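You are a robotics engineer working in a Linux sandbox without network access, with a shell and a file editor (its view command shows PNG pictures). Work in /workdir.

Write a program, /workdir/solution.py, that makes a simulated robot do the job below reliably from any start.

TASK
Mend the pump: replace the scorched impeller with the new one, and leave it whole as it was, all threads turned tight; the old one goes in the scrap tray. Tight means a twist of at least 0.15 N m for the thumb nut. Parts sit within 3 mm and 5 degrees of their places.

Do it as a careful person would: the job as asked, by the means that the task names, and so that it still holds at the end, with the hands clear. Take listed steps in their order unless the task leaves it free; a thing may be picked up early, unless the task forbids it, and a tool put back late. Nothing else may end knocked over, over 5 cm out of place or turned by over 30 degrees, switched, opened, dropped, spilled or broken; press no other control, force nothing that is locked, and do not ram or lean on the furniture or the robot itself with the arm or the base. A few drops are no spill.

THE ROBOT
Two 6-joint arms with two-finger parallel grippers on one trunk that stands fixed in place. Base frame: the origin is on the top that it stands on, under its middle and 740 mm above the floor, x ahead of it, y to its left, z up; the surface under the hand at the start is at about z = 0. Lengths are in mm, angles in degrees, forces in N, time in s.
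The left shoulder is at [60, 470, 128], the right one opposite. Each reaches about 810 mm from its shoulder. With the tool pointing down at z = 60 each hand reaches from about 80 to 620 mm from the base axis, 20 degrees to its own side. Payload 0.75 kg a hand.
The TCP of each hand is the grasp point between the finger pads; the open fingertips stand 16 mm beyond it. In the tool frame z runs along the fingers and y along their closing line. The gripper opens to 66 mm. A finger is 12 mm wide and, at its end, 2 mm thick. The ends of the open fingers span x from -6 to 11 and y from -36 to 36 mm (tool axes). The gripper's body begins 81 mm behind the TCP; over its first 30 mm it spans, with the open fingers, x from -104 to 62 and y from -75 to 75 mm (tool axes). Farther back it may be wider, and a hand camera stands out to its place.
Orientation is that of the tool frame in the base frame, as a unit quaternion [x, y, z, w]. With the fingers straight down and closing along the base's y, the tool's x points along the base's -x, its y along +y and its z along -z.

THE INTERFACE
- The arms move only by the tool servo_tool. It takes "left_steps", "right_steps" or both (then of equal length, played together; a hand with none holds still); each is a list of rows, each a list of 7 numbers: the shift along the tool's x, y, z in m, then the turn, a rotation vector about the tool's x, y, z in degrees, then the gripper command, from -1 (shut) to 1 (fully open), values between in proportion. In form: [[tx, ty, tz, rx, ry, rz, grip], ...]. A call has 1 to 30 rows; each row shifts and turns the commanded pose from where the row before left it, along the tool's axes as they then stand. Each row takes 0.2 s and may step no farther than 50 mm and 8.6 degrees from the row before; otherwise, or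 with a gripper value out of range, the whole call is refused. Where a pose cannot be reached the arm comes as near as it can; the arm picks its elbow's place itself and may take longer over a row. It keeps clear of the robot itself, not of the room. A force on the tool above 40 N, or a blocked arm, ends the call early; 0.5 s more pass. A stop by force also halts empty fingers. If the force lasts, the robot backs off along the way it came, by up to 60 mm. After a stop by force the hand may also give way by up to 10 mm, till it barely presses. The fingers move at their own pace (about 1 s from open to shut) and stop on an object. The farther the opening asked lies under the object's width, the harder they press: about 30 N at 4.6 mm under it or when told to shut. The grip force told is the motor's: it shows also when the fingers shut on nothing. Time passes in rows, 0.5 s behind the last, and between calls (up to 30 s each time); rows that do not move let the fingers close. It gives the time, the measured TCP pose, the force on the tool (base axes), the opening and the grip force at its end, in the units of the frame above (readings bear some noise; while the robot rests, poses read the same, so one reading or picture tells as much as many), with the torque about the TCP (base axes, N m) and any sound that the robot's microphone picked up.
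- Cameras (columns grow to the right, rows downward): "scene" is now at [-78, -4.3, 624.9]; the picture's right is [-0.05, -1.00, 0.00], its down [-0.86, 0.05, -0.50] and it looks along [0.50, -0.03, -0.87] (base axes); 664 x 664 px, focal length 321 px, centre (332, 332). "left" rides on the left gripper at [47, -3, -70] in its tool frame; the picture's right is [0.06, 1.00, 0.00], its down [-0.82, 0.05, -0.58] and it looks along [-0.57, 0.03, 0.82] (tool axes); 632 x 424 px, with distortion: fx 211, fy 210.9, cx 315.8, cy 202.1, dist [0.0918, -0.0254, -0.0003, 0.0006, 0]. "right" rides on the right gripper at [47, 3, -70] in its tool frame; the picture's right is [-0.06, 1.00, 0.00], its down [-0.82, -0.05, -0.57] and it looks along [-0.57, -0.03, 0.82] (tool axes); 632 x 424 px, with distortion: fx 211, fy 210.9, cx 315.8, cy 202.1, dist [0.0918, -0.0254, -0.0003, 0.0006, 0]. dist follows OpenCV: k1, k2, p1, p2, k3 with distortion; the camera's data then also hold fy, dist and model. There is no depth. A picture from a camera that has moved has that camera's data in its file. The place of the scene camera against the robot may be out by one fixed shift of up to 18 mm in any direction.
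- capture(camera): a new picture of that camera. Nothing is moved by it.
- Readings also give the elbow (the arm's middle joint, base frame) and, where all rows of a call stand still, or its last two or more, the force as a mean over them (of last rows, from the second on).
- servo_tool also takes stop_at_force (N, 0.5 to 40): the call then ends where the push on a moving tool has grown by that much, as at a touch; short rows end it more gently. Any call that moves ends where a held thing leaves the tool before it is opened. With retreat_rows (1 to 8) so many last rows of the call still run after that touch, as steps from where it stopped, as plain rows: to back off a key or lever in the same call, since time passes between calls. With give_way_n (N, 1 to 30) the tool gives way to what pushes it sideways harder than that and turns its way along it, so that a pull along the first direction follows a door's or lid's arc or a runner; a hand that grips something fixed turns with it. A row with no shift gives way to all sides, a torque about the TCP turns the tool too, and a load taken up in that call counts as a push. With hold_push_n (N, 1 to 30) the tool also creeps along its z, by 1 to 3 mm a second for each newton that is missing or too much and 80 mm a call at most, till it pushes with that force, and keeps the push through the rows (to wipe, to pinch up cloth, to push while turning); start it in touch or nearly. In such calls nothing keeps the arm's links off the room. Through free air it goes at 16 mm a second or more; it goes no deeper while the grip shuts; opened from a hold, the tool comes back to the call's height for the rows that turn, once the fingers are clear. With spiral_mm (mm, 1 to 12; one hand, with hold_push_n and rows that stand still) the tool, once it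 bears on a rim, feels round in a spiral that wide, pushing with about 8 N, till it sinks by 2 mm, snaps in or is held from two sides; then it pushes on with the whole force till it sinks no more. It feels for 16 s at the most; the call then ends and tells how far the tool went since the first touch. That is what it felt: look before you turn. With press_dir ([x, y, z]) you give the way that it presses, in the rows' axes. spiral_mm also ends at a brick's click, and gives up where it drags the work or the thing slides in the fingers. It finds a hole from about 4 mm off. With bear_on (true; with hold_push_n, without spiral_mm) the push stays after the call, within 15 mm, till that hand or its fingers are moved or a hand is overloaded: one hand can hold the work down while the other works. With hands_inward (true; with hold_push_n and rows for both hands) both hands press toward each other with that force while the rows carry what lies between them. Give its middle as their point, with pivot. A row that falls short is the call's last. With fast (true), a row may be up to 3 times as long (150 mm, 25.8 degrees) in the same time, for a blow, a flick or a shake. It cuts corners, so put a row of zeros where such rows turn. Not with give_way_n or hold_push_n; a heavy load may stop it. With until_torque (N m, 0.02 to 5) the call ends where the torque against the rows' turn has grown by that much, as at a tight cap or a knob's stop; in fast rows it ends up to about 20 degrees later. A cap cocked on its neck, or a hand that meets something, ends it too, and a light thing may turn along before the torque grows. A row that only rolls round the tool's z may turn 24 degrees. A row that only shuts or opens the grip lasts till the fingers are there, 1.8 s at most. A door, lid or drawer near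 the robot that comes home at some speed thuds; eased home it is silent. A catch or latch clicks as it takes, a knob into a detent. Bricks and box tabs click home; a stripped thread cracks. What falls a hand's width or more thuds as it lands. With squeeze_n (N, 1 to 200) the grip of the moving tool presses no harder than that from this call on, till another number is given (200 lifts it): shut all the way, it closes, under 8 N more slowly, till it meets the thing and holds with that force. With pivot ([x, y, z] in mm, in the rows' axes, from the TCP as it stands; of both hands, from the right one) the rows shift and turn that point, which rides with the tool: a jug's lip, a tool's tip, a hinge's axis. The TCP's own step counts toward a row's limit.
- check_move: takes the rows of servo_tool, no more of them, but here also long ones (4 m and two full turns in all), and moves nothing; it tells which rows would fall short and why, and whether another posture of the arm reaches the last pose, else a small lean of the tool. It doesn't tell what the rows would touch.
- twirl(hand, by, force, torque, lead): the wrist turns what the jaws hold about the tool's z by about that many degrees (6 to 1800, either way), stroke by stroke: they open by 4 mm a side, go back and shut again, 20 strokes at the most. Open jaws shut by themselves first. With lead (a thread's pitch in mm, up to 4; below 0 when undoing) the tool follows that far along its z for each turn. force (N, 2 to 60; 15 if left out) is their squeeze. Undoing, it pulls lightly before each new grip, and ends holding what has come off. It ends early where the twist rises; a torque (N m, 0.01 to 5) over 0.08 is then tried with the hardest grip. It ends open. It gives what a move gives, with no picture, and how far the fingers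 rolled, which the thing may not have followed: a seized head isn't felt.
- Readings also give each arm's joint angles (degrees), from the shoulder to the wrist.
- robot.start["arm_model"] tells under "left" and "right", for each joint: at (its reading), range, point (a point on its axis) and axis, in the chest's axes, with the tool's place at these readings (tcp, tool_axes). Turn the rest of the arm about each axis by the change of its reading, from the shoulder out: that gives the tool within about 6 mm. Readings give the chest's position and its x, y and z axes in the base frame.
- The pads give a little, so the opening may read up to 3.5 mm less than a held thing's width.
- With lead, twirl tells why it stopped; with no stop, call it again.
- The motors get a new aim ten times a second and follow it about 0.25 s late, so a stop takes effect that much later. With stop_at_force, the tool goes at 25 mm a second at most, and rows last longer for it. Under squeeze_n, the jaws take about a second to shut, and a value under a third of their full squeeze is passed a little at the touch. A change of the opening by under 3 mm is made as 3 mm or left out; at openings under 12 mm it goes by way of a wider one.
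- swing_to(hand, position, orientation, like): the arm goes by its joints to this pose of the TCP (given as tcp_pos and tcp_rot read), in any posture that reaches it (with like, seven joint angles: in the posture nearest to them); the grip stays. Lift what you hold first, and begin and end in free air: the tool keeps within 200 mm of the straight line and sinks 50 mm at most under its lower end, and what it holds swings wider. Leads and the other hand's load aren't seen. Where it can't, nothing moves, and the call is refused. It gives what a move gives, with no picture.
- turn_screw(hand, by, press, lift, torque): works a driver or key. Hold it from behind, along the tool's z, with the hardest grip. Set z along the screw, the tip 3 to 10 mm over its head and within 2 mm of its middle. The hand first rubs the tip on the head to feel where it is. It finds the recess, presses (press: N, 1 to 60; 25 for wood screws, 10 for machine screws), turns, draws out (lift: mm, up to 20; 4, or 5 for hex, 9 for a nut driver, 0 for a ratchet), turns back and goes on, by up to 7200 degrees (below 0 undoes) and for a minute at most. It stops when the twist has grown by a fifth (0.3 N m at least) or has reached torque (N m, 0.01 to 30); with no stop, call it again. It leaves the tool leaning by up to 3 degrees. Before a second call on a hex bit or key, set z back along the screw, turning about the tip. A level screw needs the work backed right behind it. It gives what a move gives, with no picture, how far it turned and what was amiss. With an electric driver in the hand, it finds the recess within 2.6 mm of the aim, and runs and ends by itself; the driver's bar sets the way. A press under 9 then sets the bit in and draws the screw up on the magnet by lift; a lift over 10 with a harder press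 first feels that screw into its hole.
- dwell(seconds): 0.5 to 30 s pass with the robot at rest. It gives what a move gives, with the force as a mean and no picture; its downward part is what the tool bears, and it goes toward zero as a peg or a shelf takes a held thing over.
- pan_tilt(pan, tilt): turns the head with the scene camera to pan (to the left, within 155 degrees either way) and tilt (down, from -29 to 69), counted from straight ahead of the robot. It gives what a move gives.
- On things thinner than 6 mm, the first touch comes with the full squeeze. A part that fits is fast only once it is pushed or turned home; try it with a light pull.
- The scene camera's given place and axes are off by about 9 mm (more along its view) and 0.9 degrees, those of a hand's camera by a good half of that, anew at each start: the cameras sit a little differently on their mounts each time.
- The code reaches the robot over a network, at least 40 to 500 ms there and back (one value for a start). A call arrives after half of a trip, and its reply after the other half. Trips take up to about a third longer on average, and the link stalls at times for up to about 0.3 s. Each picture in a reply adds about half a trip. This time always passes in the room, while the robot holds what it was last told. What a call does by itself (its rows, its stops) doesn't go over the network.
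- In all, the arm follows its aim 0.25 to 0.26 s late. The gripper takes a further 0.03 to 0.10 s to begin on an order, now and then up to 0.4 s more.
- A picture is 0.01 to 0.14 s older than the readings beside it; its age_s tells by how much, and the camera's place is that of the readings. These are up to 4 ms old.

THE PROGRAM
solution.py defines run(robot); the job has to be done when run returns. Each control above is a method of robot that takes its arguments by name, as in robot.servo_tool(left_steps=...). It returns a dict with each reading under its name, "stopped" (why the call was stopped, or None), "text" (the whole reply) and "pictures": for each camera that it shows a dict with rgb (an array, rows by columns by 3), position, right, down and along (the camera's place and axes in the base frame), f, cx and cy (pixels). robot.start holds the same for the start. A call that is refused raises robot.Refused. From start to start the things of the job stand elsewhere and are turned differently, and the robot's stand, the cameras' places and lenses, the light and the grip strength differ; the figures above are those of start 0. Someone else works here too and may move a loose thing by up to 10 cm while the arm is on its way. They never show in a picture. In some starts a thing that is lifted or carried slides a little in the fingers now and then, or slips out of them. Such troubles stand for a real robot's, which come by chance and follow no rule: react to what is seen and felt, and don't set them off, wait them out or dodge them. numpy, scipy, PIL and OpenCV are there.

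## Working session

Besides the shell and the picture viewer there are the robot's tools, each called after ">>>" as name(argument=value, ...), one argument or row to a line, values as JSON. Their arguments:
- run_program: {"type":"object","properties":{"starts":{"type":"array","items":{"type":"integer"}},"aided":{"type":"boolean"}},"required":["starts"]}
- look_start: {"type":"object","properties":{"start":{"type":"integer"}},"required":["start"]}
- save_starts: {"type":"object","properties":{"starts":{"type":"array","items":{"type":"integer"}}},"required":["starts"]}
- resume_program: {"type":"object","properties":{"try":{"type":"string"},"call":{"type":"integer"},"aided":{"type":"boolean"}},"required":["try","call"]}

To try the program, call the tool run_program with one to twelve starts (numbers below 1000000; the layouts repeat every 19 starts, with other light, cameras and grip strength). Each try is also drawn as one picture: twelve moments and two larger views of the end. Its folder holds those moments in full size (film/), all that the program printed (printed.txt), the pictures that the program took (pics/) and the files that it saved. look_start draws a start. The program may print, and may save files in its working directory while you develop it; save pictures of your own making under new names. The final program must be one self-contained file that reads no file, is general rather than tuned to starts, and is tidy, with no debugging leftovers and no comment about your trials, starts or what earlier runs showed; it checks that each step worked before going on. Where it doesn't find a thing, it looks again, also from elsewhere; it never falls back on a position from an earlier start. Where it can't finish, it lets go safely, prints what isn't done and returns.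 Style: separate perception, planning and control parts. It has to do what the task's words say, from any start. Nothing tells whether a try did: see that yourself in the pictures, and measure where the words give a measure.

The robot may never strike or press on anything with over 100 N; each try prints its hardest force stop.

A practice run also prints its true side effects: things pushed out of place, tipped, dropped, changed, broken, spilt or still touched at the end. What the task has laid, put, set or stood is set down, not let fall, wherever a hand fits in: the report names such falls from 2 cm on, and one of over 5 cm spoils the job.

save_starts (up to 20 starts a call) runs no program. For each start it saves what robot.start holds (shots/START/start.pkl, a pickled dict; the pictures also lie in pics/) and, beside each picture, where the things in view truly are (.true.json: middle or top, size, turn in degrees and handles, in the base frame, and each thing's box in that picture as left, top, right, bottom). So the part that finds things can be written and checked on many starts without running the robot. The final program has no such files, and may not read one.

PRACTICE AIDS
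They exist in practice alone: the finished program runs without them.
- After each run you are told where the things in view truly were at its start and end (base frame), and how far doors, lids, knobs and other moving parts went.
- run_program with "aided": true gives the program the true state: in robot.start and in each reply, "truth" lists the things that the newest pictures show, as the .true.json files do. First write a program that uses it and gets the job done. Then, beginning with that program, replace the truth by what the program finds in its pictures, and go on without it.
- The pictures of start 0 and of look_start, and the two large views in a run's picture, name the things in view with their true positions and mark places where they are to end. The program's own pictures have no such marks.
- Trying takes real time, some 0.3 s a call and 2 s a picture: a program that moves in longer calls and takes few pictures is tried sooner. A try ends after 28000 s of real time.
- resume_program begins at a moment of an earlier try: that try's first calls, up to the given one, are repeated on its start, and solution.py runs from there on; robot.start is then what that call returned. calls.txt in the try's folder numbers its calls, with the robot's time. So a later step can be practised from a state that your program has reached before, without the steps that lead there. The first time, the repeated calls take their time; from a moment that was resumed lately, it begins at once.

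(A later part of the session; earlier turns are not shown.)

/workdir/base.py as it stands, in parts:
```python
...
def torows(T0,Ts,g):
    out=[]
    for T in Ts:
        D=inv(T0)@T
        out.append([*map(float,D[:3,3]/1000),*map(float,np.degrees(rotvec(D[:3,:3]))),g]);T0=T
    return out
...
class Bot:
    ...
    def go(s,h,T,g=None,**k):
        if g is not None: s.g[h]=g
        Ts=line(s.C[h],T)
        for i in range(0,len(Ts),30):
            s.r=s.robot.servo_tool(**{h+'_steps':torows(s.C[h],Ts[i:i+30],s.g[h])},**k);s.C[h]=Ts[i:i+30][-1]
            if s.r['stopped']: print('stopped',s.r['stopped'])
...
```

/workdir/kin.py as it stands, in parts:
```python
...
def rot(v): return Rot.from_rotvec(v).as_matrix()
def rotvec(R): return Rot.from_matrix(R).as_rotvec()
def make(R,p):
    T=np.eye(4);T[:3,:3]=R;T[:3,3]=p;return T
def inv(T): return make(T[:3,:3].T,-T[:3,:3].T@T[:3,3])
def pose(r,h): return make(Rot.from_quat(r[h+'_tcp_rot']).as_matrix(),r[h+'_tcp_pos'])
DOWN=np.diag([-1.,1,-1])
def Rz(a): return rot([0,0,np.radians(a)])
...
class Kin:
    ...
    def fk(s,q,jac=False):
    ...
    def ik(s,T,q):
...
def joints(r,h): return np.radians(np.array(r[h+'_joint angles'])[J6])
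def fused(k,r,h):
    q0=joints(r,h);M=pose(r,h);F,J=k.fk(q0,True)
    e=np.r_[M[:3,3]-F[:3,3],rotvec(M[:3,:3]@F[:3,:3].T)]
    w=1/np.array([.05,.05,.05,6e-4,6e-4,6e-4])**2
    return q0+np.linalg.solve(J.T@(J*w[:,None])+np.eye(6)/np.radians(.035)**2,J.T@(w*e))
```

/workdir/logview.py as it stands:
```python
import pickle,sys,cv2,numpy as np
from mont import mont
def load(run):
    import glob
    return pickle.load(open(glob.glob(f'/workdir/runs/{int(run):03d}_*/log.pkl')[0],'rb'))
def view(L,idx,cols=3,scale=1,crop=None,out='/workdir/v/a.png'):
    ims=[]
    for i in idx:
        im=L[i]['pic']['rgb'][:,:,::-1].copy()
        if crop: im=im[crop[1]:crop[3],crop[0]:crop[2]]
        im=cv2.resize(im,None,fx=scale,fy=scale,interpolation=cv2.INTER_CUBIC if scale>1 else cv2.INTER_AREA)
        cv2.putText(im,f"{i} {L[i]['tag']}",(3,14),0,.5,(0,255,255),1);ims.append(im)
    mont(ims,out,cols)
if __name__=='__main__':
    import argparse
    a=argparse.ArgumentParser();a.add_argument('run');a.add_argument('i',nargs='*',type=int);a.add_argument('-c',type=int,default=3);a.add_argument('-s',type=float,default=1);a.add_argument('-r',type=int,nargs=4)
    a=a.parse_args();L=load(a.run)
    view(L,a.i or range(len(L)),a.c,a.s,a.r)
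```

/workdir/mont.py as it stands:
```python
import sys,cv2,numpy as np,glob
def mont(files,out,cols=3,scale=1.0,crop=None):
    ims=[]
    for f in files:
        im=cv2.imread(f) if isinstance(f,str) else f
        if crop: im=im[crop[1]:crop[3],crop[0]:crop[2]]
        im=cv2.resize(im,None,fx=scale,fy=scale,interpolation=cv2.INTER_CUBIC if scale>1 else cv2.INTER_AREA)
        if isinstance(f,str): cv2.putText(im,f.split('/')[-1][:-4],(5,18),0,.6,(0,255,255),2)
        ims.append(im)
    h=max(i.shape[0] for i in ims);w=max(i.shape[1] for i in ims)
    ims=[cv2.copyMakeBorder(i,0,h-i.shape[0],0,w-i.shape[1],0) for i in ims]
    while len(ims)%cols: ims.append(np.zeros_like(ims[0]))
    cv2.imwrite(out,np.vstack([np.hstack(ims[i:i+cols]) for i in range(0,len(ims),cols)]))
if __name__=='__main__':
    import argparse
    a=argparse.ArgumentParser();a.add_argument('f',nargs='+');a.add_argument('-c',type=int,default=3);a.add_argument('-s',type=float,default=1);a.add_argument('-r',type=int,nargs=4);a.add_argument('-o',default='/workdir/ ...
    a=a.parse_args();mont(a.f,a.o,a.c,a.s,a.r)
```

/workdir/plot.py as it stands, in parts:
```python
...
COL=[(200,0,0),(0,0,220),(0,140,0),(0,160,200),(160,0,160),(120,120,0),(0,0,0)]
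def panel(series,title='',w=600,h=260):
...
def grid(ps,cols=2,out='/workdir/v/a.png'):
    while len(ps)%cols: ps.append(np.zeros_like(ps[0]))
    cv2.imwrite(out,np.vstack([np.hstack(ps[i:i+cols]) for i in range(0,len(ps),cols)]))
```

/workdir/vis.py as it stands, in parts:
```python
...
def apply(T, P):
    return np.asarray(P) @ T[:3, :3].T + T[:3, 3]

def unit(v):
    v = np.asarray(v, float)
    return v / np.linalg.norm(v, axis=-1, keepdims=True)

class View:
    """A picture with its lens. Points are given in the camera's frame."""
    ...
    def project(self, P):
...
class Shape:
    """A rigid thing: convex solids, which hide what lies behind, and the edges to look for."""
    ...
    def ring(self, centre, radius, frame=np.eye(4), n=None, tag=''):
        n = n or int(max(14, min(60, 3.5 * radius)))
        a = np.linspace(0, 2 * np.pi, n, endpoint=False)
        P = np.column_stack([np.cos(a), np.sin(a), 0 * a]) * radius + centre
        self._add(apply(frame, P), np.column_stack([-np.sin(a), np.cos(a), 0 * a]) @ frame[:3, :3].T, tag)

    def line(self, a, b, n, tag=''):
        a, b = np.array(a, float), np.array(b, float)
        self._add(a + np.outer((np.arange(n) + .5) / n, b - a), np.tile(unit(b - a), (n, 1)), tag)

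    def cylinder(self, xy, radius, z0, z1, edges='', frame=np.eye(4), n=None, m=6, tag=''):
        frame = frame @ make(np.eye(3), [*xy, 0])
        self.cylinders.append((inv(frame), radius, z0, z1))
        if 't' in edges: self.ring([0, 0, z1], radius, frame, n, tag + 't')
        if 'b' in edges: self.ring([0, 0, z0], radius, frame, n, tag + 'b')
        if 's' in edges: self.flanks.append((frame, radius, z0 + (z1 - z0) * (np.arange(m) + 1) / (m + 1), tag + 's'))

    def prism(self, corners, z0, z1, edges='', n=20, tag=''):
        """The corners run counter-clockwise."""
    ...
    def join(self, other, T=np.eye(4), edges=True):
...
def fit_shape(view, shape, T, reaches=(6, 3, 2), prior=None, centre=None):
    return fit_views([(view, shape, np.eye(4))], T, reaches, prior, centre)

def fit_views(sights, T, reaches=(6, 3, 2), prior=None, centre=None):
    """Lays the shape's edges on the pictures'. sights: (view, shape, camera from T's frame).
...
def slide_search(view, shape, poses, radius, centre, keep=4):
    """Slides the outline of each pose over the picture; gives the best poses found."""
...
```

```bash
cd /workdir; cat > plot2.py <<'EOF'
from plot import *
def scatter(series,title='',w=500,h=330):
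    im=np.full((h,w,3),255,np.uint8)
    X=np.concatenate([s[0] for s in series]);Y=np.concatenate([s[1] for s in series])
    x0,x1,y0,y1=X.min(),X.max()+1e-9,Y.min(),Y.max()+1e-9
    f=lambda x,y:(int(50+(x-x0)/(x1-x0)*(w-60)),int(h-20-(y-y0)/(y1-y0)*(h-40)))
    for y in np.arange(np.ceil(y0*2)/2,y1,.5): cv2.line(im,f(x0,y),f(x1,y),(220,220,220));cv2.putText(im,f'{y:.2f}',(0,f(x0,y)[1]+4),0,.4,(0,0,0))
    for x in np.arange(np.ceil(x0*2)/2,x1,.5): cv2.line(im,f(x,y0),f(x,y1),(220,220,220));cv2.putText(im,f'{x:.1f}',(f(x,y0)[0]-12,h-5),0,.4,(0,0,0))
    for (x,y),c in zip(series,COL*5):
        for a,b in zip(x,y): cv2.circle(im,f(a,b),3,c,-1)
    cv2.putText(im,title,(60,14),0,.5,(0,0,0));return im
EOF
python3 -c "
from plot2 import *
from logview import load
D=load(7);p=np.array([d[0] for d in D]);n=np.array([d[1] for d in D]);c0,q,c,q1,q2=[np.degrees([d[k] for d in D]) for k in range(2,7)]
ps=[scatter([((c-q)[m,j],(q1-q)[m,j]) for m in ((p==280)&(n==1),(p==280)&(n==4),(p==400)&(n==1),(p==400)&(n==4))],f'j{j} dq vs u') for j in range(6)]
ps+=[scatter([((c-q1)[m,j],(q2-q1)[m,j]) for m in (p==280,p==400)],f'j{j} creep vs c-q',h=200) for j in range(6)]
grid(ps,3)
"
```

```text
(no output)
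```

View /workdir/v/a.png

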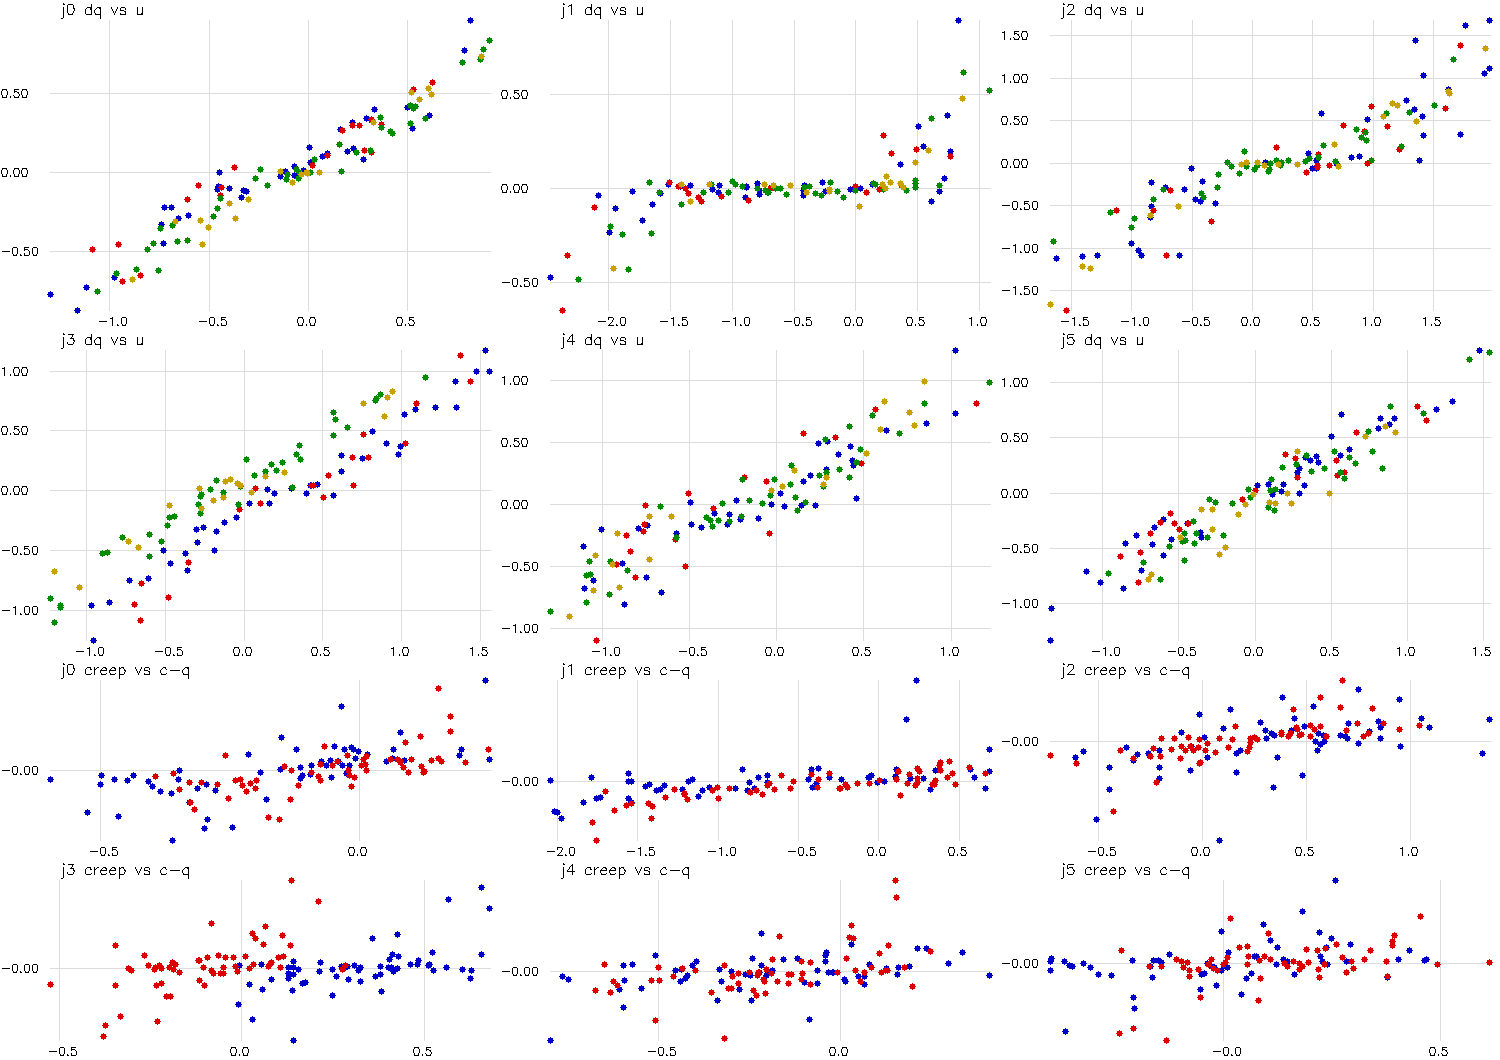

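```bash
cd /workdir; python3 -c "
from plot2 import *
from logview import load
np.set_printoptions(precision=2,suppress=True)
D=load(7);p=np.array([d[0] for d in D]);n=np.array([d[1] for d in D]);c0,q,c,q1,q2=[np.degrees([d[k] for d in D]) for k in range(2,7)]
ps=[scatter([((c-c0)[m,j],(c-q1)[m,j]) for m in ((q1-q)[:,j]>.1,(q1-q)[:,j]<-.1,abs(q1-q)[:,j]<=.1)],f'j{j} resid vs dc',h=300) for j in range(6)]
ps+=[panel([np.where((q1-q)[:,j]*s>.1,(c-q1)[:,j],0) for s in (1,-1)],f'j{j}',w=500,h=300) for j in range(6)]
grid(ps,3)
"
```

```text
(no output)
```

View /workdir/v/a.png

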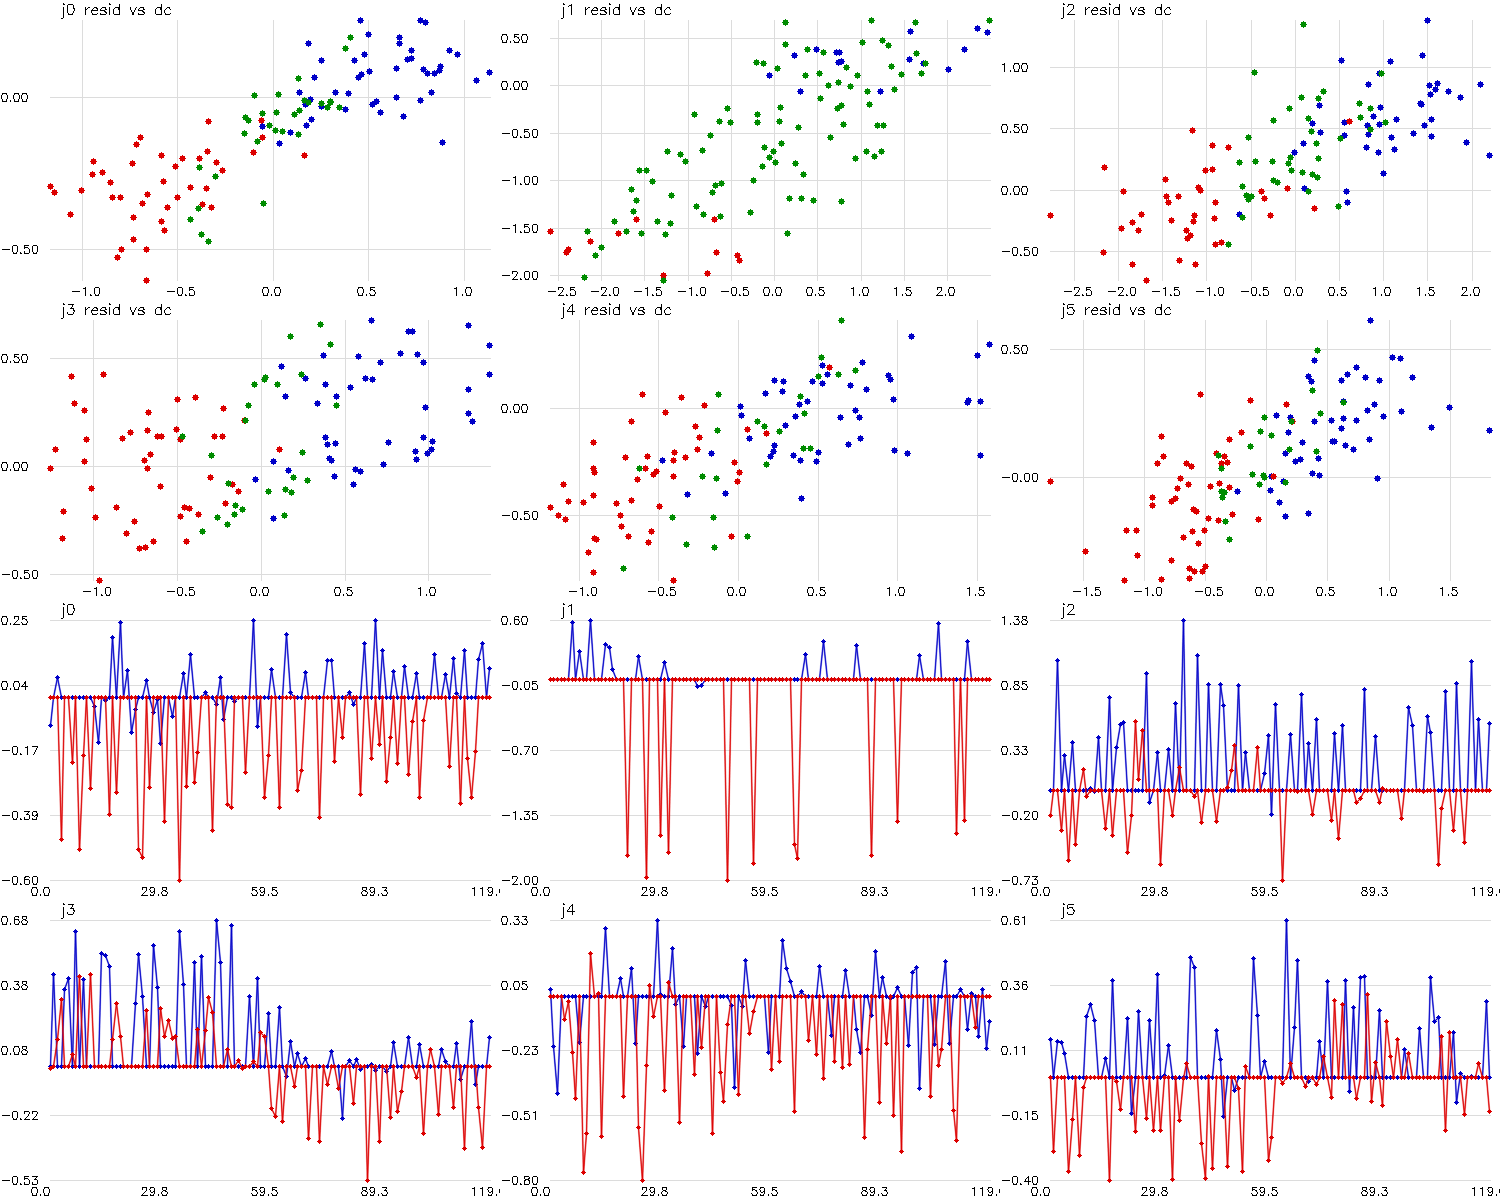

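```bash
cd /workdir; cat > exp5.py <<'EOF'
import time
def run(robot):
    np.set_printoptions(precision=2,suppress=True,linewidth=170)
    b=Bot(robot);D=[]
    b.go('right',make(DOWN,[280,-330,250]))
    h='left';k=b.K[h];t0=time.time()
    for n,tot in ((1,.1),(1,.3),(1,1),(5,1),(10,1),(20,1),(1,3),(5,3),(15,3)):
        d=np.array([.6,.2,-.77])
        b.go(h,make(DOWN,[280,60,270]));b.go(h,make(DOWN,np.array([280,60,270])+d*15));E=[];t0=time.time()
        for i in range(14):
            Ts=[make(DOWN,b.C[h][:3,3]+d*tot*(j+1)/n) for j in range(n)]
            b.r=robot.servo_tool(left_steps=torows(b.C[h],Ts,1));b.C[h]=Ts[-1]
            E.append(np.r_[pose(b.r,h)[:3,3]-b.C[h][:3,3],np.degrees(fused(k,b.r,h)-k.ik(b.C[h],joints(b.r,h)))])
        E=np.array(E);D.append(E)
        print(n,tot,'mean',E.mean(0),'diffstd',np.diff(E,axis=0).std(0)/1.41,round((time.time()-t0)/14,2))
    pickle.dump(D,open('log.pkl','wb'))
EOF
cat kin.py base.py exp5.py > solution.py
```

```text
(no output)
```

>>> run_program(
  starts=[0],
  aided=true,
)

```text
start 0: the program ran to its end; ended at 260 s after 145 calls; force stops 0; side effects: none; picture: runs/008_start0/film.png
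truly, at the start (base frame, mm): pump housing middle [273.0, 20.0, 113.0], turned -90.0 degrees; new impeller middle [230.0, 237.0, 20.0], turned 24.0 degrees; thumb nut middle [327.0, 20.0, 118.0], turned -90.0 degrees; thumb nut middle [259.0, 64.0, 118.0], turned -90.0 degrees; thumb nut middle [259.0, -23.0, 118.0], turned -90.0 degrees; scorched impeller middle [279.0, 20.0, 98.0], turned -90.0 degrees; pump scrap top [281.0, -195.0, 15.0], turned -90.0 degrees; pump motor middle [280.0, 20.0, 67.0], turned -90.0 degrees; scrap tray middle [281.0, -195.0, 25.0], turned -90.0 degrees; pump job board middle [341.0, 20.0, 17.0], turned -90.0 degrees; pump leaflet middle [611.0, -250.0, 133.0], turned -90.0 degrees
truly, at the end (base frame, mm): pump housing middle [273.0, 20.0, 113.0], turned -90.0 degrees; new impeller middle [230.0, 237.0, 20.0], turned 24.0 degrees; thumb nut middle [327.0, 20.0, 118.0], turned -90.0 degrees; thumb nut middle [259.0, 64.0, 118.0], turned -90.0 degrees; thumb nut middle [259.0, -23.0, 118.0], turned -90.0 degrees; pump scrap top [281.0, -195.0, 15.0], turned -90.0 degrees; pump motor middle [280.0, 20.0, 67.0], turned -90.0 degrees; pump job board middle [341.0, 20.0, 17.0], turned -90.0 degrees; scrap tray middle [281.0, -195.0, 25.0], turned -90.0 degrees; pump leaflet middle [611.0, -250.0, 133.0], turned -90.0 degrees
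1 0.1 mean [-0.49 -1.75 -1.03  0.28  0.41 -0.47 -0.3   0.17  0.03] diffstd [0.12 0.07 0.43 0.01 0.01 0.09 0.01 0.06 0.02] 0.39
1 0.3 mean [-0.22 -1.54 -1.6   0.22  0.44 -0.4  -0.24  0.16 -0.02] diffstd [0.22 0.12 0.81 0.03 0.02 0.18 0.02 0.13 0.04] 0.38
1 1 mean [ 0.8  -1.56 -2.58  0.11  0.54 -0.37 -0.25  0.05 -0.08] diffstd [0.39 0.24 0.67 0.06 0.02 0.13 0.02 0.08 0.05] 0.38
5 1 mean [-0.67 -2.79 -4.72  0.34  0.59 -0.03 -0.24 -0.22  0.14] diffstd [0.24 0.25 0.76 0.04 0.02 0.17 0.02 0.11 0.03] 0.7
10 1 mean [ 1.02 -4.49 -3.3   0.27  0.84 -0.71 -0.25 -0.3   0.06] diffstd [0.35 0.22 0.49 0.04 0.05 0.07 0.02 0.1  0.05] 1.11
20 1 mean [-0.61 -7.71 -5.26  0.67  1.73 -1.77 -0.33  0.32  0.53] diffstd [0.08 0.04 0.1  0.01 0.01 0.02 0.01 0.01 0.02] 1.85
1 3 mean [ -4.52 -10.41   3.45   1.26   2.32  -4.45  -0.36   2.32   1.02] diffstd [0.36 0.28 0.88 0.05 0.03 0.19 0.02 0.1  0.06] 0.39
5 3 mean [ -2.43 -11.53  -2.92   1.11   3.05  -4.38  -0.35   2.13   0.87] diffstd [0.52 0.2  1.32 0.06 0.02 0.26 0.01 0.16 0.05] 0.74
15 3 mean [ -3.83 -15.5   -4.86   1.49   3.18  -4.22  -0.36   1.29   1.28] diffstd [0.34 0.32 0.58 0.05 0.02 0.11 0.01 0.09 0.06] 1.49
```

```bash
cd /workdir; cat > arm.py <<'EOF'
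from kin import *
import itertools

def shifted(T, d):
    return make(T[:3, :3], T[:3, 3] + d)

def between(A, B, step, turn):
    """Poses on the straight way from A to B, at most step mm and turn degrees apart."""
    r, d = rotvec(A[:3, :3].T @ B[:3, :3]), B[:3, 3] - A[:3, 3]
    n = int(np.ceil(max(np.linalg.norm(d) / step, np.degrees(np.linalg.norm(r)) / turn, 1)))
    return [make(A[:3, :3] @ rot(r * i / n), A[:3, 3] + d * i / n) for i in range(1, n + 1)]

def offset(A, B):
    """From pose A to pose B: shift in mm and turn in degrees, in the outer frame's axes."""
    return np.r_[B[:3, 3] - A[:3, 3], np.degrees(rotvec(B[:3, :3] @ A[:3, :3].T))]

class Servo:
    SLACK = np.radians([.18, 1.0, .42, .13, .18, .15])
    SAG = np.radians([0, -.65, .2, 0, -.1, 0])
    JITTER = np.radians([.08, .15, .18, .1, .13, .12])
    SUBSETS = [np.array(s, bool) for s in itertools.product((0, 1), repeat=6)]

    def __init__(self, robot, side):
        self.robot, self.side = robot, side
        self.kin = Kin(robot.start, side)
        self.note(robot.start)
        self.aim, self.bias, self.gap_order = self.read, self.SAG.copy(), 66.
        self.calls = 0

    def note(self, reply):
        self.reply = reply
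        self.q = fused(self.kin, reply, self.side)
        self.read = self.kin.fk(self.q)
        self.gap = reply[self.side + '_finger_gap']
        self.force = np.array(reply[self.side + '_wrist_force'])

    def play(self, poses, **options):
        grip = round(float(np.clip(self.gap_order / 33 - 1, -1, 1)), 3)
        rows, aim = [], self.aim
        for T in poses:
            for P in between(aim, T, 45, 8):
                D = inv(aim) @ P
                shift, turn = np.round(D[:3, 3], 1), np.round(np.degrees(rotvec(D[:3, :3])), 2)
                aim = aim @ make(rot(np.radians(turn)), shift)
                rows.append(([*map(float, np.round(shift / 1000, 4)), *map(float, turn), grip], aim))
        for i in range(0, len(rows), 30):
            part = rows[i:i + 30]
            self.note(self.robot.servo_tool(**{self.side + '_steps': [r for r, _ in part]}, **options))
            self.aim = part[-1][1]; self.calls += 1
            if self.reply['stopped']:
                print('stopped', self.reply['stopped'])
                self.resync()
                return False
        return True

    def resync(self):
        self.aim, self.bias = self.read, self.SAG.copy()

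    def follow(self, path, learn=.6, **options):
        """Runs through these joint angles, each joint's aim led by its slack."""
        q0, aims, lead = self.q, [], np.zeros(6)
        way = [q0, *path]
        for i in range(1, len(way)):
            ahead = way[min(i + 1, len(way) - 1)] - way[i - 1]
            lead = np.where(abs(ahead) > 2e-4, np.sign(ahead), lead)
            if i == 1 and len(path) > 1:
                aims.append(self.kin.fk(q0 + self.bias + .8 * lead * self.SLACK))
            aims.append(self.kin.fk(way[i] + self.bias + lead * self.SLACK))
        done = self.play(aims, **options)
        if done:
            self.bias = self.bias + learn * np.clip(path[-1] - self.q, -.03, .03)
        return done

    def move(self, T, step=25, turn=7, **options):
        path, q = [], self.q
        for P in between(self.read, T, step, turn):
            q = self.kin.ik(P, q)
            path.append(q)
        return self.follow(path, **options)

    def settle(self, T, tol=(.4, .4, .8, .5, .5, .7), tries=14):
        """Nudges the joints that help most until the tool is within tol of T."""
        tol = np.array(tol, float)
        for _ in range(tries):
            e = offset(self.read, T) / tol
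            if max(np.hypot(e[0], e[1]), *abs(e[2:])) < 1:
                return True
            J = self.kin.fk(self.q, True)[1] * ([1, 1, 1, *[180 / np.pi] * 3] / tol)[:, None]
            best = None
            for s in self.SUBSETS[1:]:
                dq = np.zeros(6)
                dq[s] = np.linalg.lstsq(J[:, s], e, rcond=None)[0]
                cost = ((e - J @ dq) ** 2).sum() + .3 * ((J * self.JITTER)[:, s] ** 2).sum()
                if best is None or cost < best[0]:
                    best = cost, dq
            dq = best[1]
            q = self.q
            self.play([self.kin.fk(q + dq + self.bias + np.sign(dq) * self.SLACK * .8)])
            self.bias = self.bias + .5 * np.clip(q + dq - self.q, -.02, .02)
        return False
EOF
cat > build.sh <<'EOF'
#!/bin/bash
cat "$@" | grep -vE '^from (kin|vis|arm|models|hand) import' > /workdir/solution.py
EOF
chmod +x build.sh
cat > exp6.py <<'EOF'
import time
def run(robot):
    np.set_printoptions(precision=2,suppress=True,linewidth=170)
    rng=np.random.default_rng(1)
    L,R=Servo(robot,'left'),Servo(robot,'right')
    for a,o,y in ((L,R,1),(R,L,-1)):
        o.move(make(DOWN,[280,-330*y,250]))
        for i in range(12):
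            p=np.array([rng.uniform(240,340),y*rng.uniform(0,120),205]) if i<7 else np.array([rng.uniform(380,420),y*rng.uniform(0,120),90])
            if i==7: a.move(make(DOWN,[420,y*60,205]))
            T=make(Rz(rng.uniform(-40,40))@DOWN,p)
            a.move(T);e0=offset(T,a.read);n=a.calls;ok=a.settle(T);n=a.calls-n;e1=offset(T,a.read)
            T2=shifted(T,[0,0,-15]);a.move(T2,step=3);e2=offset(T2,a.read)
            print(e0[:3],ok,n,e1[:3],'down',e2,np.degrees(a.bias))
        a.move(shifted(a.read,[0,0,140]))
EOF
./build.sh kin.py arm.py exp6.py
```

```text
(no output)
```

>>> run_program(
  starts=[0],
  aided=true,
)

```text
start 0: the program ran to its end; ended at 233 s after 214 calls; force stops 0; side effects: none; picture: runs/009_start0/film.png
truly, at the start (base frame, mm): pump housing middle [273.0, 20.0, 113.0], turned -90.0 degrees; new impeller middle [230.0, 237.0, 20.0], turned 24.0 degrees; thumb nut middle [327.0, 20.0, 118.0], turned -90.0 degrees; thumb nut middle [259.0, 64.0, 118.0], turned -90.0 degrees; thumb nut middle [259.0, -23.0, 118.0], turned -90.0 degrees; scorched impeller middle [279.0, 20.0, 98.0], turned -90.0 degrees; pump scrap top [281.0, -195.0, 15.0], turned -90.0 degrees; pump motor middle [280.0, 20.0, 67.0], turned -90.0 degrees; scrap tray middle [281.0, -195.0, 25.0], turned -90.0 degrees; pump job board middle [341.0, 20.0, 17.0], turned -90.0 degrees; pump leaflet middle [611.0, -250.0, 133.0], turned -90.0 degrees
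truly, at the end (base frame, mm): pump housing middle [273.0, 20.0, 113.0], turned -90.0 degrees; new impeller middle [230.0, 237.0, 20.0], turned 24.0 degrees; thumb nut middle [327.0, 20.0, 118.0], turned -90.0 degrees; thumb nut middle [259.0, 64.0, 118.0], turned -90.0 degrees; thumb nut middle [259.0, -23.0, 118.0], turned -90.0 degrees; pump scrap top [281.0, -195.0, 15.0], turned -90.0 degrees; pump motor middle [280.0, 20.0, 67.0], turned -90.0 degrees; pump job board middle [341.0, 20.0, 17.0], turned -90.0 degrees; scrap tray middle [281.0, -195.0, 25.0], turned -90.0 degrees; pump leaflet middle [611.0, -250.0, 133.0], turned -90.0 degrees
9  1.37 -0.03 -0.02  0.06] [-0.14 -0.52  0.12  0.29 -0.11 -0.  ]
[-1.55  0.92 -2.6 ] True 4 [ 0.16 -0.12 -0.28] down [ 1.16 -1.37  3.4  -0.1  -0.09  0.06] [-0.24 -0.73  0.42  0.39 -0.36 -0.09]
[ 1.04 -0.57 -1.6 ] True 5 [-0.27 -0.06 -0.41] down [-0.35  0.92  0.98 -0.02 -0.04  0.16] [-0.17 -0.83  0.21  0.43 -0.1  -0.09]
[-0.49 -0.55 -9.2 ] True 4 [-0.31 -0.25  0.8 ] down [ 0.52  0.54  5.6  -0.15 -0.1   0.15] [-0.11 -1.09  0.54  0.14 -0.45 -0.12]
[ 0.74  0.92 -1.3 ] False 14 [ 0.41 -0.16  0.08] down [-1.37 -0.56  2.31 -0.1  -0.12  0.02] [-0.02 -0.89  0.24  0.03 -0.06 -0.05]
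[-0.46  0.62  0.29] True 3 [0.32 0.11 0.79] down [-0.11 -0.16  0.18  0.11  0.12  0.02] [-0.04 -0.89  0.5   0.2  -0.46  0.1 ]
[-0.14 -1.02 -0.7 ] True 3 [ 0.06 -0.02  0.19] down [-0.51  1.28 -5.99  0.7   0.35  0.17] [-0.07 -1.42  1.19  0.17 -0.88 -0.03]
[-0.27  2.03 -2.19] False 14 [-0.36  0.42 -0.91] down [-0.45  0.12  0.19 -0.11 -0.03  0.05] [-0.01 -0.58 -0.    0.12 -0.11  0.03]
[-0.28  3.03 -3.9 ] False 14 [-0.26 -0.09 -0.4 ] down [ 0.83  0.43  2.2   0.43 -0.24 -0.2 ] [-0.15 -0.25 -0.22  0.31  0.24 -0.14]
[ 0.35 -0.76  0.27] True 1 [ 0.07 -0.05  0.11] down [-0.65  0.54  0.5  -0.11 -0.06  0.03] [-0.16 -0.26 -0.14  0.3   0.09 -0.22]
[-0.1  -1.2   0.79] True 3 [ 0.28  0.09 -0.33] down [-0.21  0.89 -1.82 -0.27  0.41  0.02] [-0.07 -0.54  0.18  0.19 -0.16 -0.07]
[-0.56 -0.51 -1.91] True 2 [-0.28 -0.03 -0.71] down [ 0.23 -0.71  1.29  0.06 -0.11  0.02] [-0.04 -0.22 -0.55  0.14  0.36 -0.05]
[ 0.89 -0.98  3.49] True 8 [ 0.29 -0.01  0.08] down [-0.91  1.02 -1.61 -0.06  0.08  0.05] [-0.    0.17 -0.25  0.05  0.01 -0.03]
[-1.14  0.51 -2.72] True 3 [-0.34  0.03  0.68] down [ 2.27 -0.16 -5.92 -0.47  0.18 -0.14] [-0.03 -0.24 -0.29  0.11  0.14 -0.1 ]
[ 0.65  1.29 -3.68] False 14 [-0.25 -0.05  1.81] down [-0.74  0.07  0.8  -0.1  -0.06  0.16] [-0.15 -0.73  0.37  0.34 -0.4   0.06]
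[-1.07 -1.42 -6.1 ] True 5 [-0.18  0.16 -0.5 ] down [-0.35 -0.12  2.02  0.19 -0.08  0.18] [ 0.01 -0.43 -0.03 -0.28 -0.01  0.16]
[2.4  1.41 0.1 ] False 14 [ 0.1  -0.02 -3.11] down [-0.42  0.16 -1.92 -0.14  0.21 -0.03] [ 0.   -0.71  1.04 -0.08 -0.54 -0.04]
[-1.19 -2.96 -5.9 ] True 6 [-0.31 -0.06 -0.6 ] down [ 0.77  0.82  4.58  0.4  -0.32  0.11] [ 0.11 -0.39 -0.2  -0.34  0.12  0.19]
[1.57 0.41 1.3 ] True 5 [ 0.18 -0.11  0.59] down [-0.82 -0.3  -0.31 -0.24  0.28 -0.03] [ 0.09 -0.3   0.1  -0.17 -0.1  -0.  ]
[-0.58 -1.05 -0.01] False 14 [-0.35  0.66  0.9 ] down [-0.5  -0.99 -6.02 -0.49  0.5   0.02] [ 0.1  -0.82  0.03 -0.05 -0.03  0.09]
```

```bash
cd /workdir; head -10 runs/009_start0/printed.txt
```

```text
[-0.69  0.12  0.89] True 3 [ 0.12 -0.36  0.4 ] down [-0.82  1.47 -1.42  0.35  0.18 -0.1 ] [-0.15 -0.61  0.11  0.18 -0.11 -0.08]
[-0.8   1.22 -1.42] True 7 [-0.06 -0.03  0.79] down [ 1.04 -1.4  -4.2   0.43  0.33  0.11] [-0.16 -1.06  0.56  0.23 -0.49 -0.18]
[1.03 1.37 0.6 ] True 5 [-0.09 -0.28 -0.03] down [-0.08  0.2  -1.82 -0.06  0.23 -0.17] [-0.04 -0.68  0.05  0.07 -0.13  0.04]
[0.03 0.1  2.59] True 7 [ 0.14 -0.25 -0.49] down [-0.46  0.28 -1.81  0.11  0.   -0.05] [-0.27 -0.34 -0.31  0.46  0.24 -0.09]
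[-0.18 -1.12 -0.39] True 2 [0.04 0.24 0.11] down [ 1.13 -0.19  1.37 -0.03 -0.02  0.06] [-0.14 -0.52  0.12  0.29 -0.11 -0.  ]
[-1.55  0.92 -2.6 ] True 4 [ 0.16 -0.12 -0.28] down [ 1.16 -1.37  3.4  -0.1  -0.09  0.06] [-0.24 -0.73  0.42  0.39 -0.36 -0.09]
[ 1.04 -0.57 -1.6 ] True 5 [-0.27 -0.06 -0.41] down [-0.35  0.92  0.98 -0.02 -0.04  0.16] [-0.17 -0.83  0.21  0.43 -0.1  -0.09]
[-0.49 -0.55 -9.2 ] True 4 [-0.31 -0.25  0.8 ] down [ 0.52  0.54  5.6  -0.15 -0.1   0.15] [-0.11 -1.09  0.54  0.14 -0.45 -0.12]
[ 0.74  0.92 -1.3 ] False 14 [ 0.41 -0.16  0.08] down [-1.37 -0.56  2.31 -0.1  -0.12  0.02] [-0.02 -0.89  0.24  0.03 -0.06 -0.05]
[-0.46  0.62  0.29] True 3 [0.32 0.11 0.79] down [-0.11 -0.16  0.18  0.11  0.12  0.02] [-0.04 -0.89  0.5   0.2  -0.46  0.1 ]
```

```bash
cd /workdir; cat > exp7.py <<'EOF'
import time,pickle
def run(robot):
    np.set_printoptions(precision=2,suppress=True,linewidth=170)
    L,R=Servo(robot,'left'),Servo(robot,'right')
    R.move(make(DOWN,[280,-330,250]))
    L.move(make(DOWN,[280,60,210]))
    for a in (.04,-.04,.004):
        q=L.q
        for i in range(3): L.note(robot.servo_tool(left_steps=[[0,0,0,0,0,a,1]]*30))
        print(a,np.degrees(L.q-q))
    D=[]
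    for rows in ([[0,0,0,0,0,0,1]],[[0,0,.0001,0,0,0,1],[0,0,-.0001,0,0,0,1]],[[0,0,0,0,0,3,1],[0,0,0,0,0,-3,1]],[[0,0,0,0,0,3,1],[0,0,0,0,0,-3,1]]+[[0,0,0,0,0,0,1]]*3,[[0,0,.01,0,0,0,1],[0,0,-.01,0,0,0,1]]):
        for i in range(30):
            L.note(robot.servo_tool(left_steps=rows))
            D.append(np.r_[L.read[:3,3],np.degrees(L.q),L.force,L.reply['left_torque']])
    pickle.dump(np.array(D),open('log.pkl','wb'))
EOF
./build.sh kin.py arm.py exp7.py
```

```text
(no output)
```

>>> run_program(
  starts=[0],
  aided=true,
)

```text
start 0: the program ran to its end; ended at 227 s after 161 calls; force stops 0; side effects: none; picture: runs/010_start0/film.png
truly, at the start (base frame, mm): pump housing middle [273.0, 20.0, 113.0], turned -90.0 degrees; new impeller middle [230.0, 237.0, 20.0], turned 24.0 degrees; thumb nut middle [327.0, 20.0, 118.0], turned -90.0 degrees; thumb nut middle [259.0, 64.0, 118.0], turned -90.0 degrees; thumb nut middle [259.0, -23.0, 118.0], turned -90.0 degrees; scorched impeller middle [279.0, 20.0, 98.0], turned -90.0 degrees; pump scrap top [281.0, -195.0, 15.0], turned -90.0 degrees; pump motor middle [280.0, 20.0, 67.0], turned -90.0 degrees; scrap tray middle [281.0, -195.0, 25.0], turned -90.0 degrees; pump job board middle [341.0, 20.0, 17.0], turned -90.0 degrees; pump leaflet middle [611.0, -250.0, 133.0], turned -90.0 degrees
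truly, at the end (base frame, mm): pump housing middle [273.0, 20.0, 113.0], turned -90.0 degrees; new impeller middle [230.0, 237.0, 20.0], turned 24.0 degrees; thumb nut middle [327.0, 20.0, 118.0], turned -90.0 degrees; thumb nut middle [259.0, 64.0, 118.0], turned -90.0 degrees; thumb nut middle [259.0, -23.0, 118.0], turned -90.0 degrees; pump scrap top [281.0, -195.0, 15.0], turned -90.0 degrees; pump motor middle [280.0, 20.0, 67.0], turned -90.0 degrees; pump job board middle [341.0, 20.0, 17.0], turned -90.0 degrees; scrap tray middle [281.0, -195.0, 25.0], turned -90.0 degrees; pump leaflet middle [611.0, -250.0, 133.0], turned -90.0 degrees
0.04 [ 0.29  0.38  0.04 -0.08 -0.51 -2.8 ]
-0.04 [-0.    0.13 -0.12  0.07  0.1   3.1 ]
0.004 [ 0.    0.12 -0.12 -0.03  0.03 -0.  ]
```

```bash
cd /workdir; python3 -c "
from plot import *
from logview import load
D=load(10);D=D-D[0]
grid([panel(list(D[:,:3].T),'xyz',w=1400),panel(list(D[:,3:9].T),'q',w=1400,h=350),panel(list(D[:,9:12].T),'F',w=1400)],1)
"
```

```text
(no output)
```

View /workdir/v/a.png

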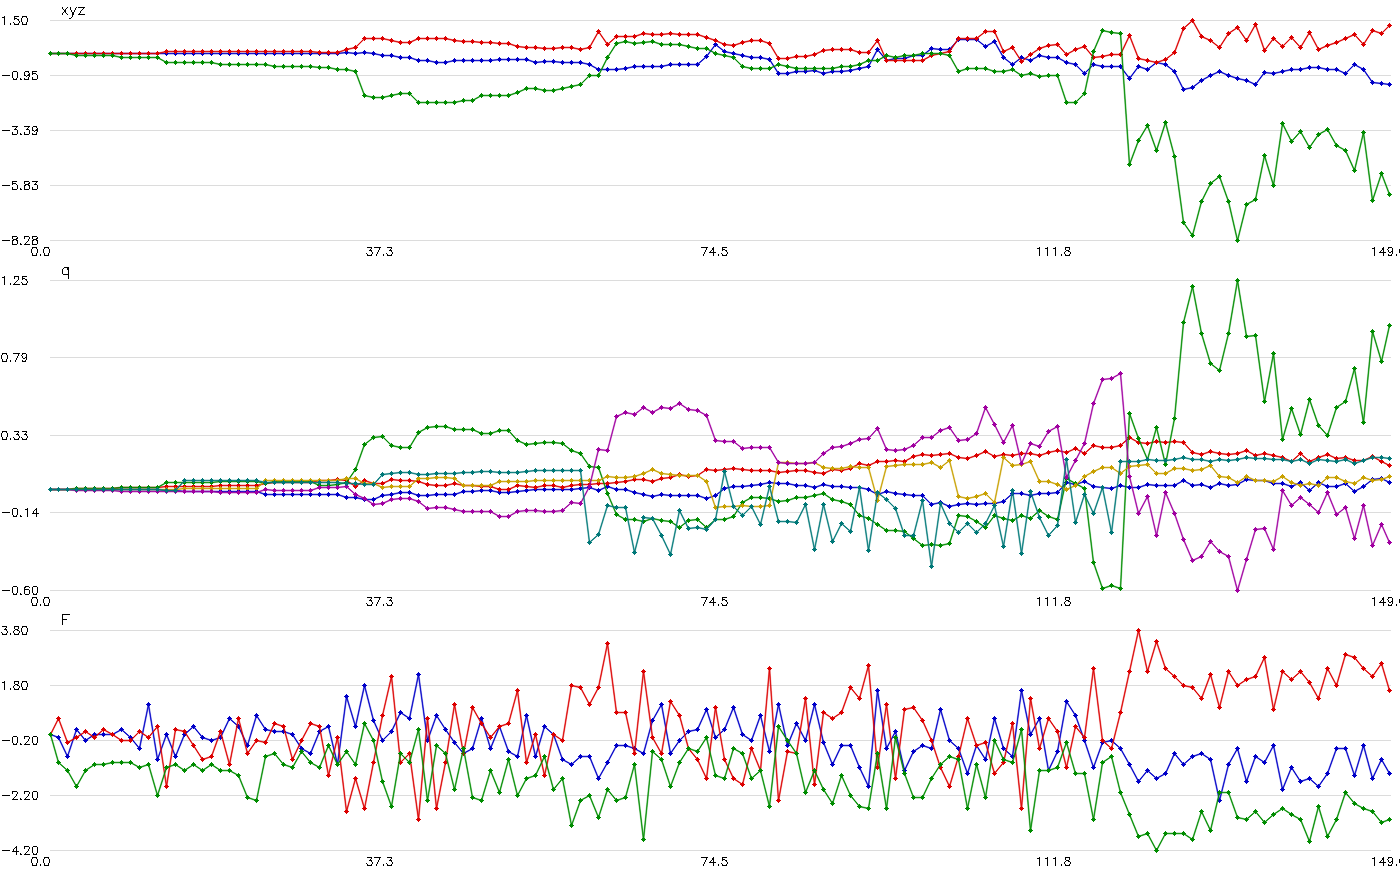

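```bash
cd /workdir; cat > models.py <<'EOF'
from vis import *
STUDS = [48 * np.array([np.cos(a), np.sin(a), 0]) for a in np.radians([0, 115, -115])]
TIP = 16.

def at(x, y, z, yaw=0.):
    return make(Rz(yaw), [x, y, z])

def finger_shape(gap):
    s = Shape()
    for k in (1, -1):
        y = k * gap / 2
        s.line([8.42, y - k * .1, TIP], [-1.34, y - k * .1, TIP], 6)
        s.line([8.42, y + k * 2.06, TIP], [13.76, y + k * 13.14, -10], 20)
        s.line([-1.34, y - k * .1, TIP], [-17.82, y + k * 4.56, -30], 30)
    return s

def mask_fingers(view, camera_from_tool, gap):
    mask = np.zeros(view.hidden.shape, np.uint8)
    for k in (1, -1):
        corners = np.array([[8.42, 2.06, TIP], [8.42, -.1, TIP], [-1.34, -.1, TIP], [-17.82, 4.56, -30], [13.76, 13.14, -10]])
        uv = view.project(apply(camera_from_tool, (corners + [0, gap / 2, 0]) * [1, k, 1]))
        far = [uv[2] + 600 * unit(uv[3] - uv[2]), uv[0] + 600 * unit(uv[4] - uv[0])]
        cv2.fillPoly(mask, [np.rint(np.vstack([uv[:3], far])).astype(np.int32)], 1)
    view.hidden = cv2.dilate(mask, np.ones((5, 5), np.uint8)) > 0

def nut_shape():
    s = Shape()
    s.cylinder([0, 0], 11.3, 3.5, 14, 'tbs', n=36, m=3)
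    s.cylinder([0, 0], 7, 0, 3.5)
    s.ring([0, 0, 14], 2.7, n=12)
    return s

def housing_shape():
    s = Shape()
    for p in STUDS:
        s.cylinder(p[:2], 7.4, 85, 111, 's')
    s.cylinder([0, 0], 31.1, 85, 111.2, 'ts', n=60)
    s.cylinder([0, 0], 12.6, 111, 136, 's')
    s.cylinder([0, 0], 13.05, 136, 141.1, 't', n=36)
    s.ring([0, 0, 141.1], 9.72, n=30)
    F = make(rot([0, -np.pi / 2, 0]), [0, 0, 97.7])
    s.cylinder([0, 0], 9.47, 26, 62, 's', F, m=14)
    s.cylinder([0, 0], 10, 62, 68, '', F)
    return s

def motor_shape():
    s = Shape()
    s.prism([[-54.6, -69.4], [54.6, -69.4], [54.6, 69.4], [-54.6, 69.4]], 11, 24.3, 't', n=30)
    a, b, c = (p[:2] for p in STUDS)
    s.prism([a + [5, -6], a + [5, 6], b + [1, 7], b + [-7, 0], c + [-7, 0], c + [1, -7]], 80, 85)
    s.prism([[-24, -30], [24, -30], [24, 30], [-24, 30]], 20, 55)
    s.prism([[-20, -60], [20, -60], [20, -28], [-20, -28]], 20, 58)
    return s

def pump_shape(nuts=(0, 1, 2), housing=True):
    s = motor_shape()
    if housing: s.join(housing_shape())
    for i in nuts: s.join(nut_shape(), at(*STUDS[i][:2], 111))
    return s
EOF
cat > hand.py <<'EOF'
from arm import *
from models import *
import pickle
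LOG = []
class Hand(Servo):
    def __init__(self, robot, side):
        super().__init__(robot, side)
        self.told = inv(self.read) @ View(robot.start['pictures'][side]).told
        self.mount, self.E = self.told, np.eye(4)
    @property
    def pose(self): return self.E @ self.read
    @property
    def camera(self): return self.pose @ self.mount
    def look(self, tag='', mask=True):
        q = self.robot.capture(camera=self.side)
        view = View(q['pictures'][self.side])
        if mask: mask_fingers(view, inv(self.mount), self.gap)
        LOG.append(dict(h=self.side, tag=tag, r={k: v for k, v in self.reply.items() if k != 'pictures'}, pic=q['pictures'][self.side], truth=q.get('truth'), E=self.E, mount=self.mount, read=self.read, q=self.q, gap=self.gap))
        self.truth = q.get('truth')
        return view
    def grip(self, gap, **k):
        self.gap_order = gap
        self.play([self.aim], **k)
    def calibrate(self):
        sights = []
        for gap in (14, 40, 66):
            self.grip(gap); self.grip(gap)
            sights.append((self.look('cal', False), finger_shape(self.gap), np.eye(4)))
        T0, c = inv(self.told), np.array([0, 0, 10.])
        ray = unit(apply(T0, c))
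        seeds = slide_search(*sights[-1][:2], [shifted(T0, ray * d) for d in np.arange(-16, 21, 2.)], 35, c, 4)
        f = max((fit_views(sights, T, (4, 3, 2), (T0, [6, 6, 6, .4, .4, .4]), self.told[:3, 3]) for T in seeds), key=lambda f: f.share)
        self.mount = inv(f.pose); print('mount', self.side, f.share, offset(self.told, self.mount))
    def fix(self, shape, W, wide=False, tag='fix'):
        view = self.look(tag); T = inv(self.camera) @ W; c = np.array([0, 0, 110.])
        ray = unit(apply(T, c))
        seeds = slide_search(view, shape, [shifted(T, ray * d) @ at(0, 0, 0, a) for d in range(-24, 25, 8) for a in (-8, -4, 0, 4, 8)], 40, c, 4) if wide else [T]
        f = max((fit_shape(view, shape, S, (6, 4, 2, 1.5), centre=c) for S in seeds), key=lambda f: f.share)
        old = self.pose
        if f.share > .5: self.E = W @ inv(f.pose) @ inv(self.mount) @ inv(self.read)
        LOG[-1]['E'] = self.E
        print('fix', round(f.share, 2), f.count, offset(old, self.pose))
        return f
    def go(self, T, **k): return self.move(inv(self.E) @ T, **k)
    def place(self, T, **k):
        ok = self.settle(inv(self.E) @ T, **k); print('place', ok, offset(T, self.pose)); return ok
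    def call(self, name, **k):
        before = self.pose
        self.note(getattr(self.robot, name)(**k)); self.resync()
        t = self.reply['text']
        print(name, k, 'moved', offset(before, self.pose), 'gap', self.gap, self.force, [l for l in t.split('\n') if not l.startswith(('left', 'right', 'chest', 'head'))])
    def tell(self, *names):
        for t in self.robot.capture(camera='scene').get('truth', []):
            if any(n in t['name'] for n in names): print('   ', t['name'], t['centre'], t['yaw'], t['tilt'], end=';')
        print()
def save(): pickle.dump(LOG, open('log.pkl', 'wb'))
np.set_printoptions(precision=2, suppress=True, linewidth=190)
EOF
sed -i 's/def follow(self, path, learn=.6/def follow(self, path, learn=.3/' arm.py
cat > exp8.py <<'EOF'
def run(robot):
    try: main(robot)
    finally: save()
def main(robot):
    L,R=Hand(robot,'left'),Hand(robot,'right')
    R.move(make(DOWN,[280,-330,250]))
    L.move(make(DOWN,[330,200,150]));L.calibrate()
    W=at(279.3,20.2,0);sh=pump_shape()
    L.go(make(DOWN,[280,100,200]));L.go(make(DOWN,[280,20,195]));L.fix(sh,W,True)
    p=apply(W,STUDS[1])
    def over(z): return make(Rz(0)@DOWN,p+[0,0,z+TIP])
    L.grip(32)
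    L.go(over(150));L.fix(sh,W);L.go(over(132),step=5);L.place(over(132));L.fix(sh,W)
    L.go(over(116),step=3);L.place(over(115.5));L.fix(sh,W)
    L.tell('nut','motor')
    for i in range(3):
        L.call('twirl',hand='left',by=-360,lead=-1.0,force=20);L.fix(pump_shape((0,2)),W);L.tell('nut','motor');print(L.pose[:3,3]-over(0)[:3,3])
    print(L.reply['text'])
EOF
./build.sh kin.py arm.py vis.py models.py hand.py exp8.py
```

```text
(no output)
```

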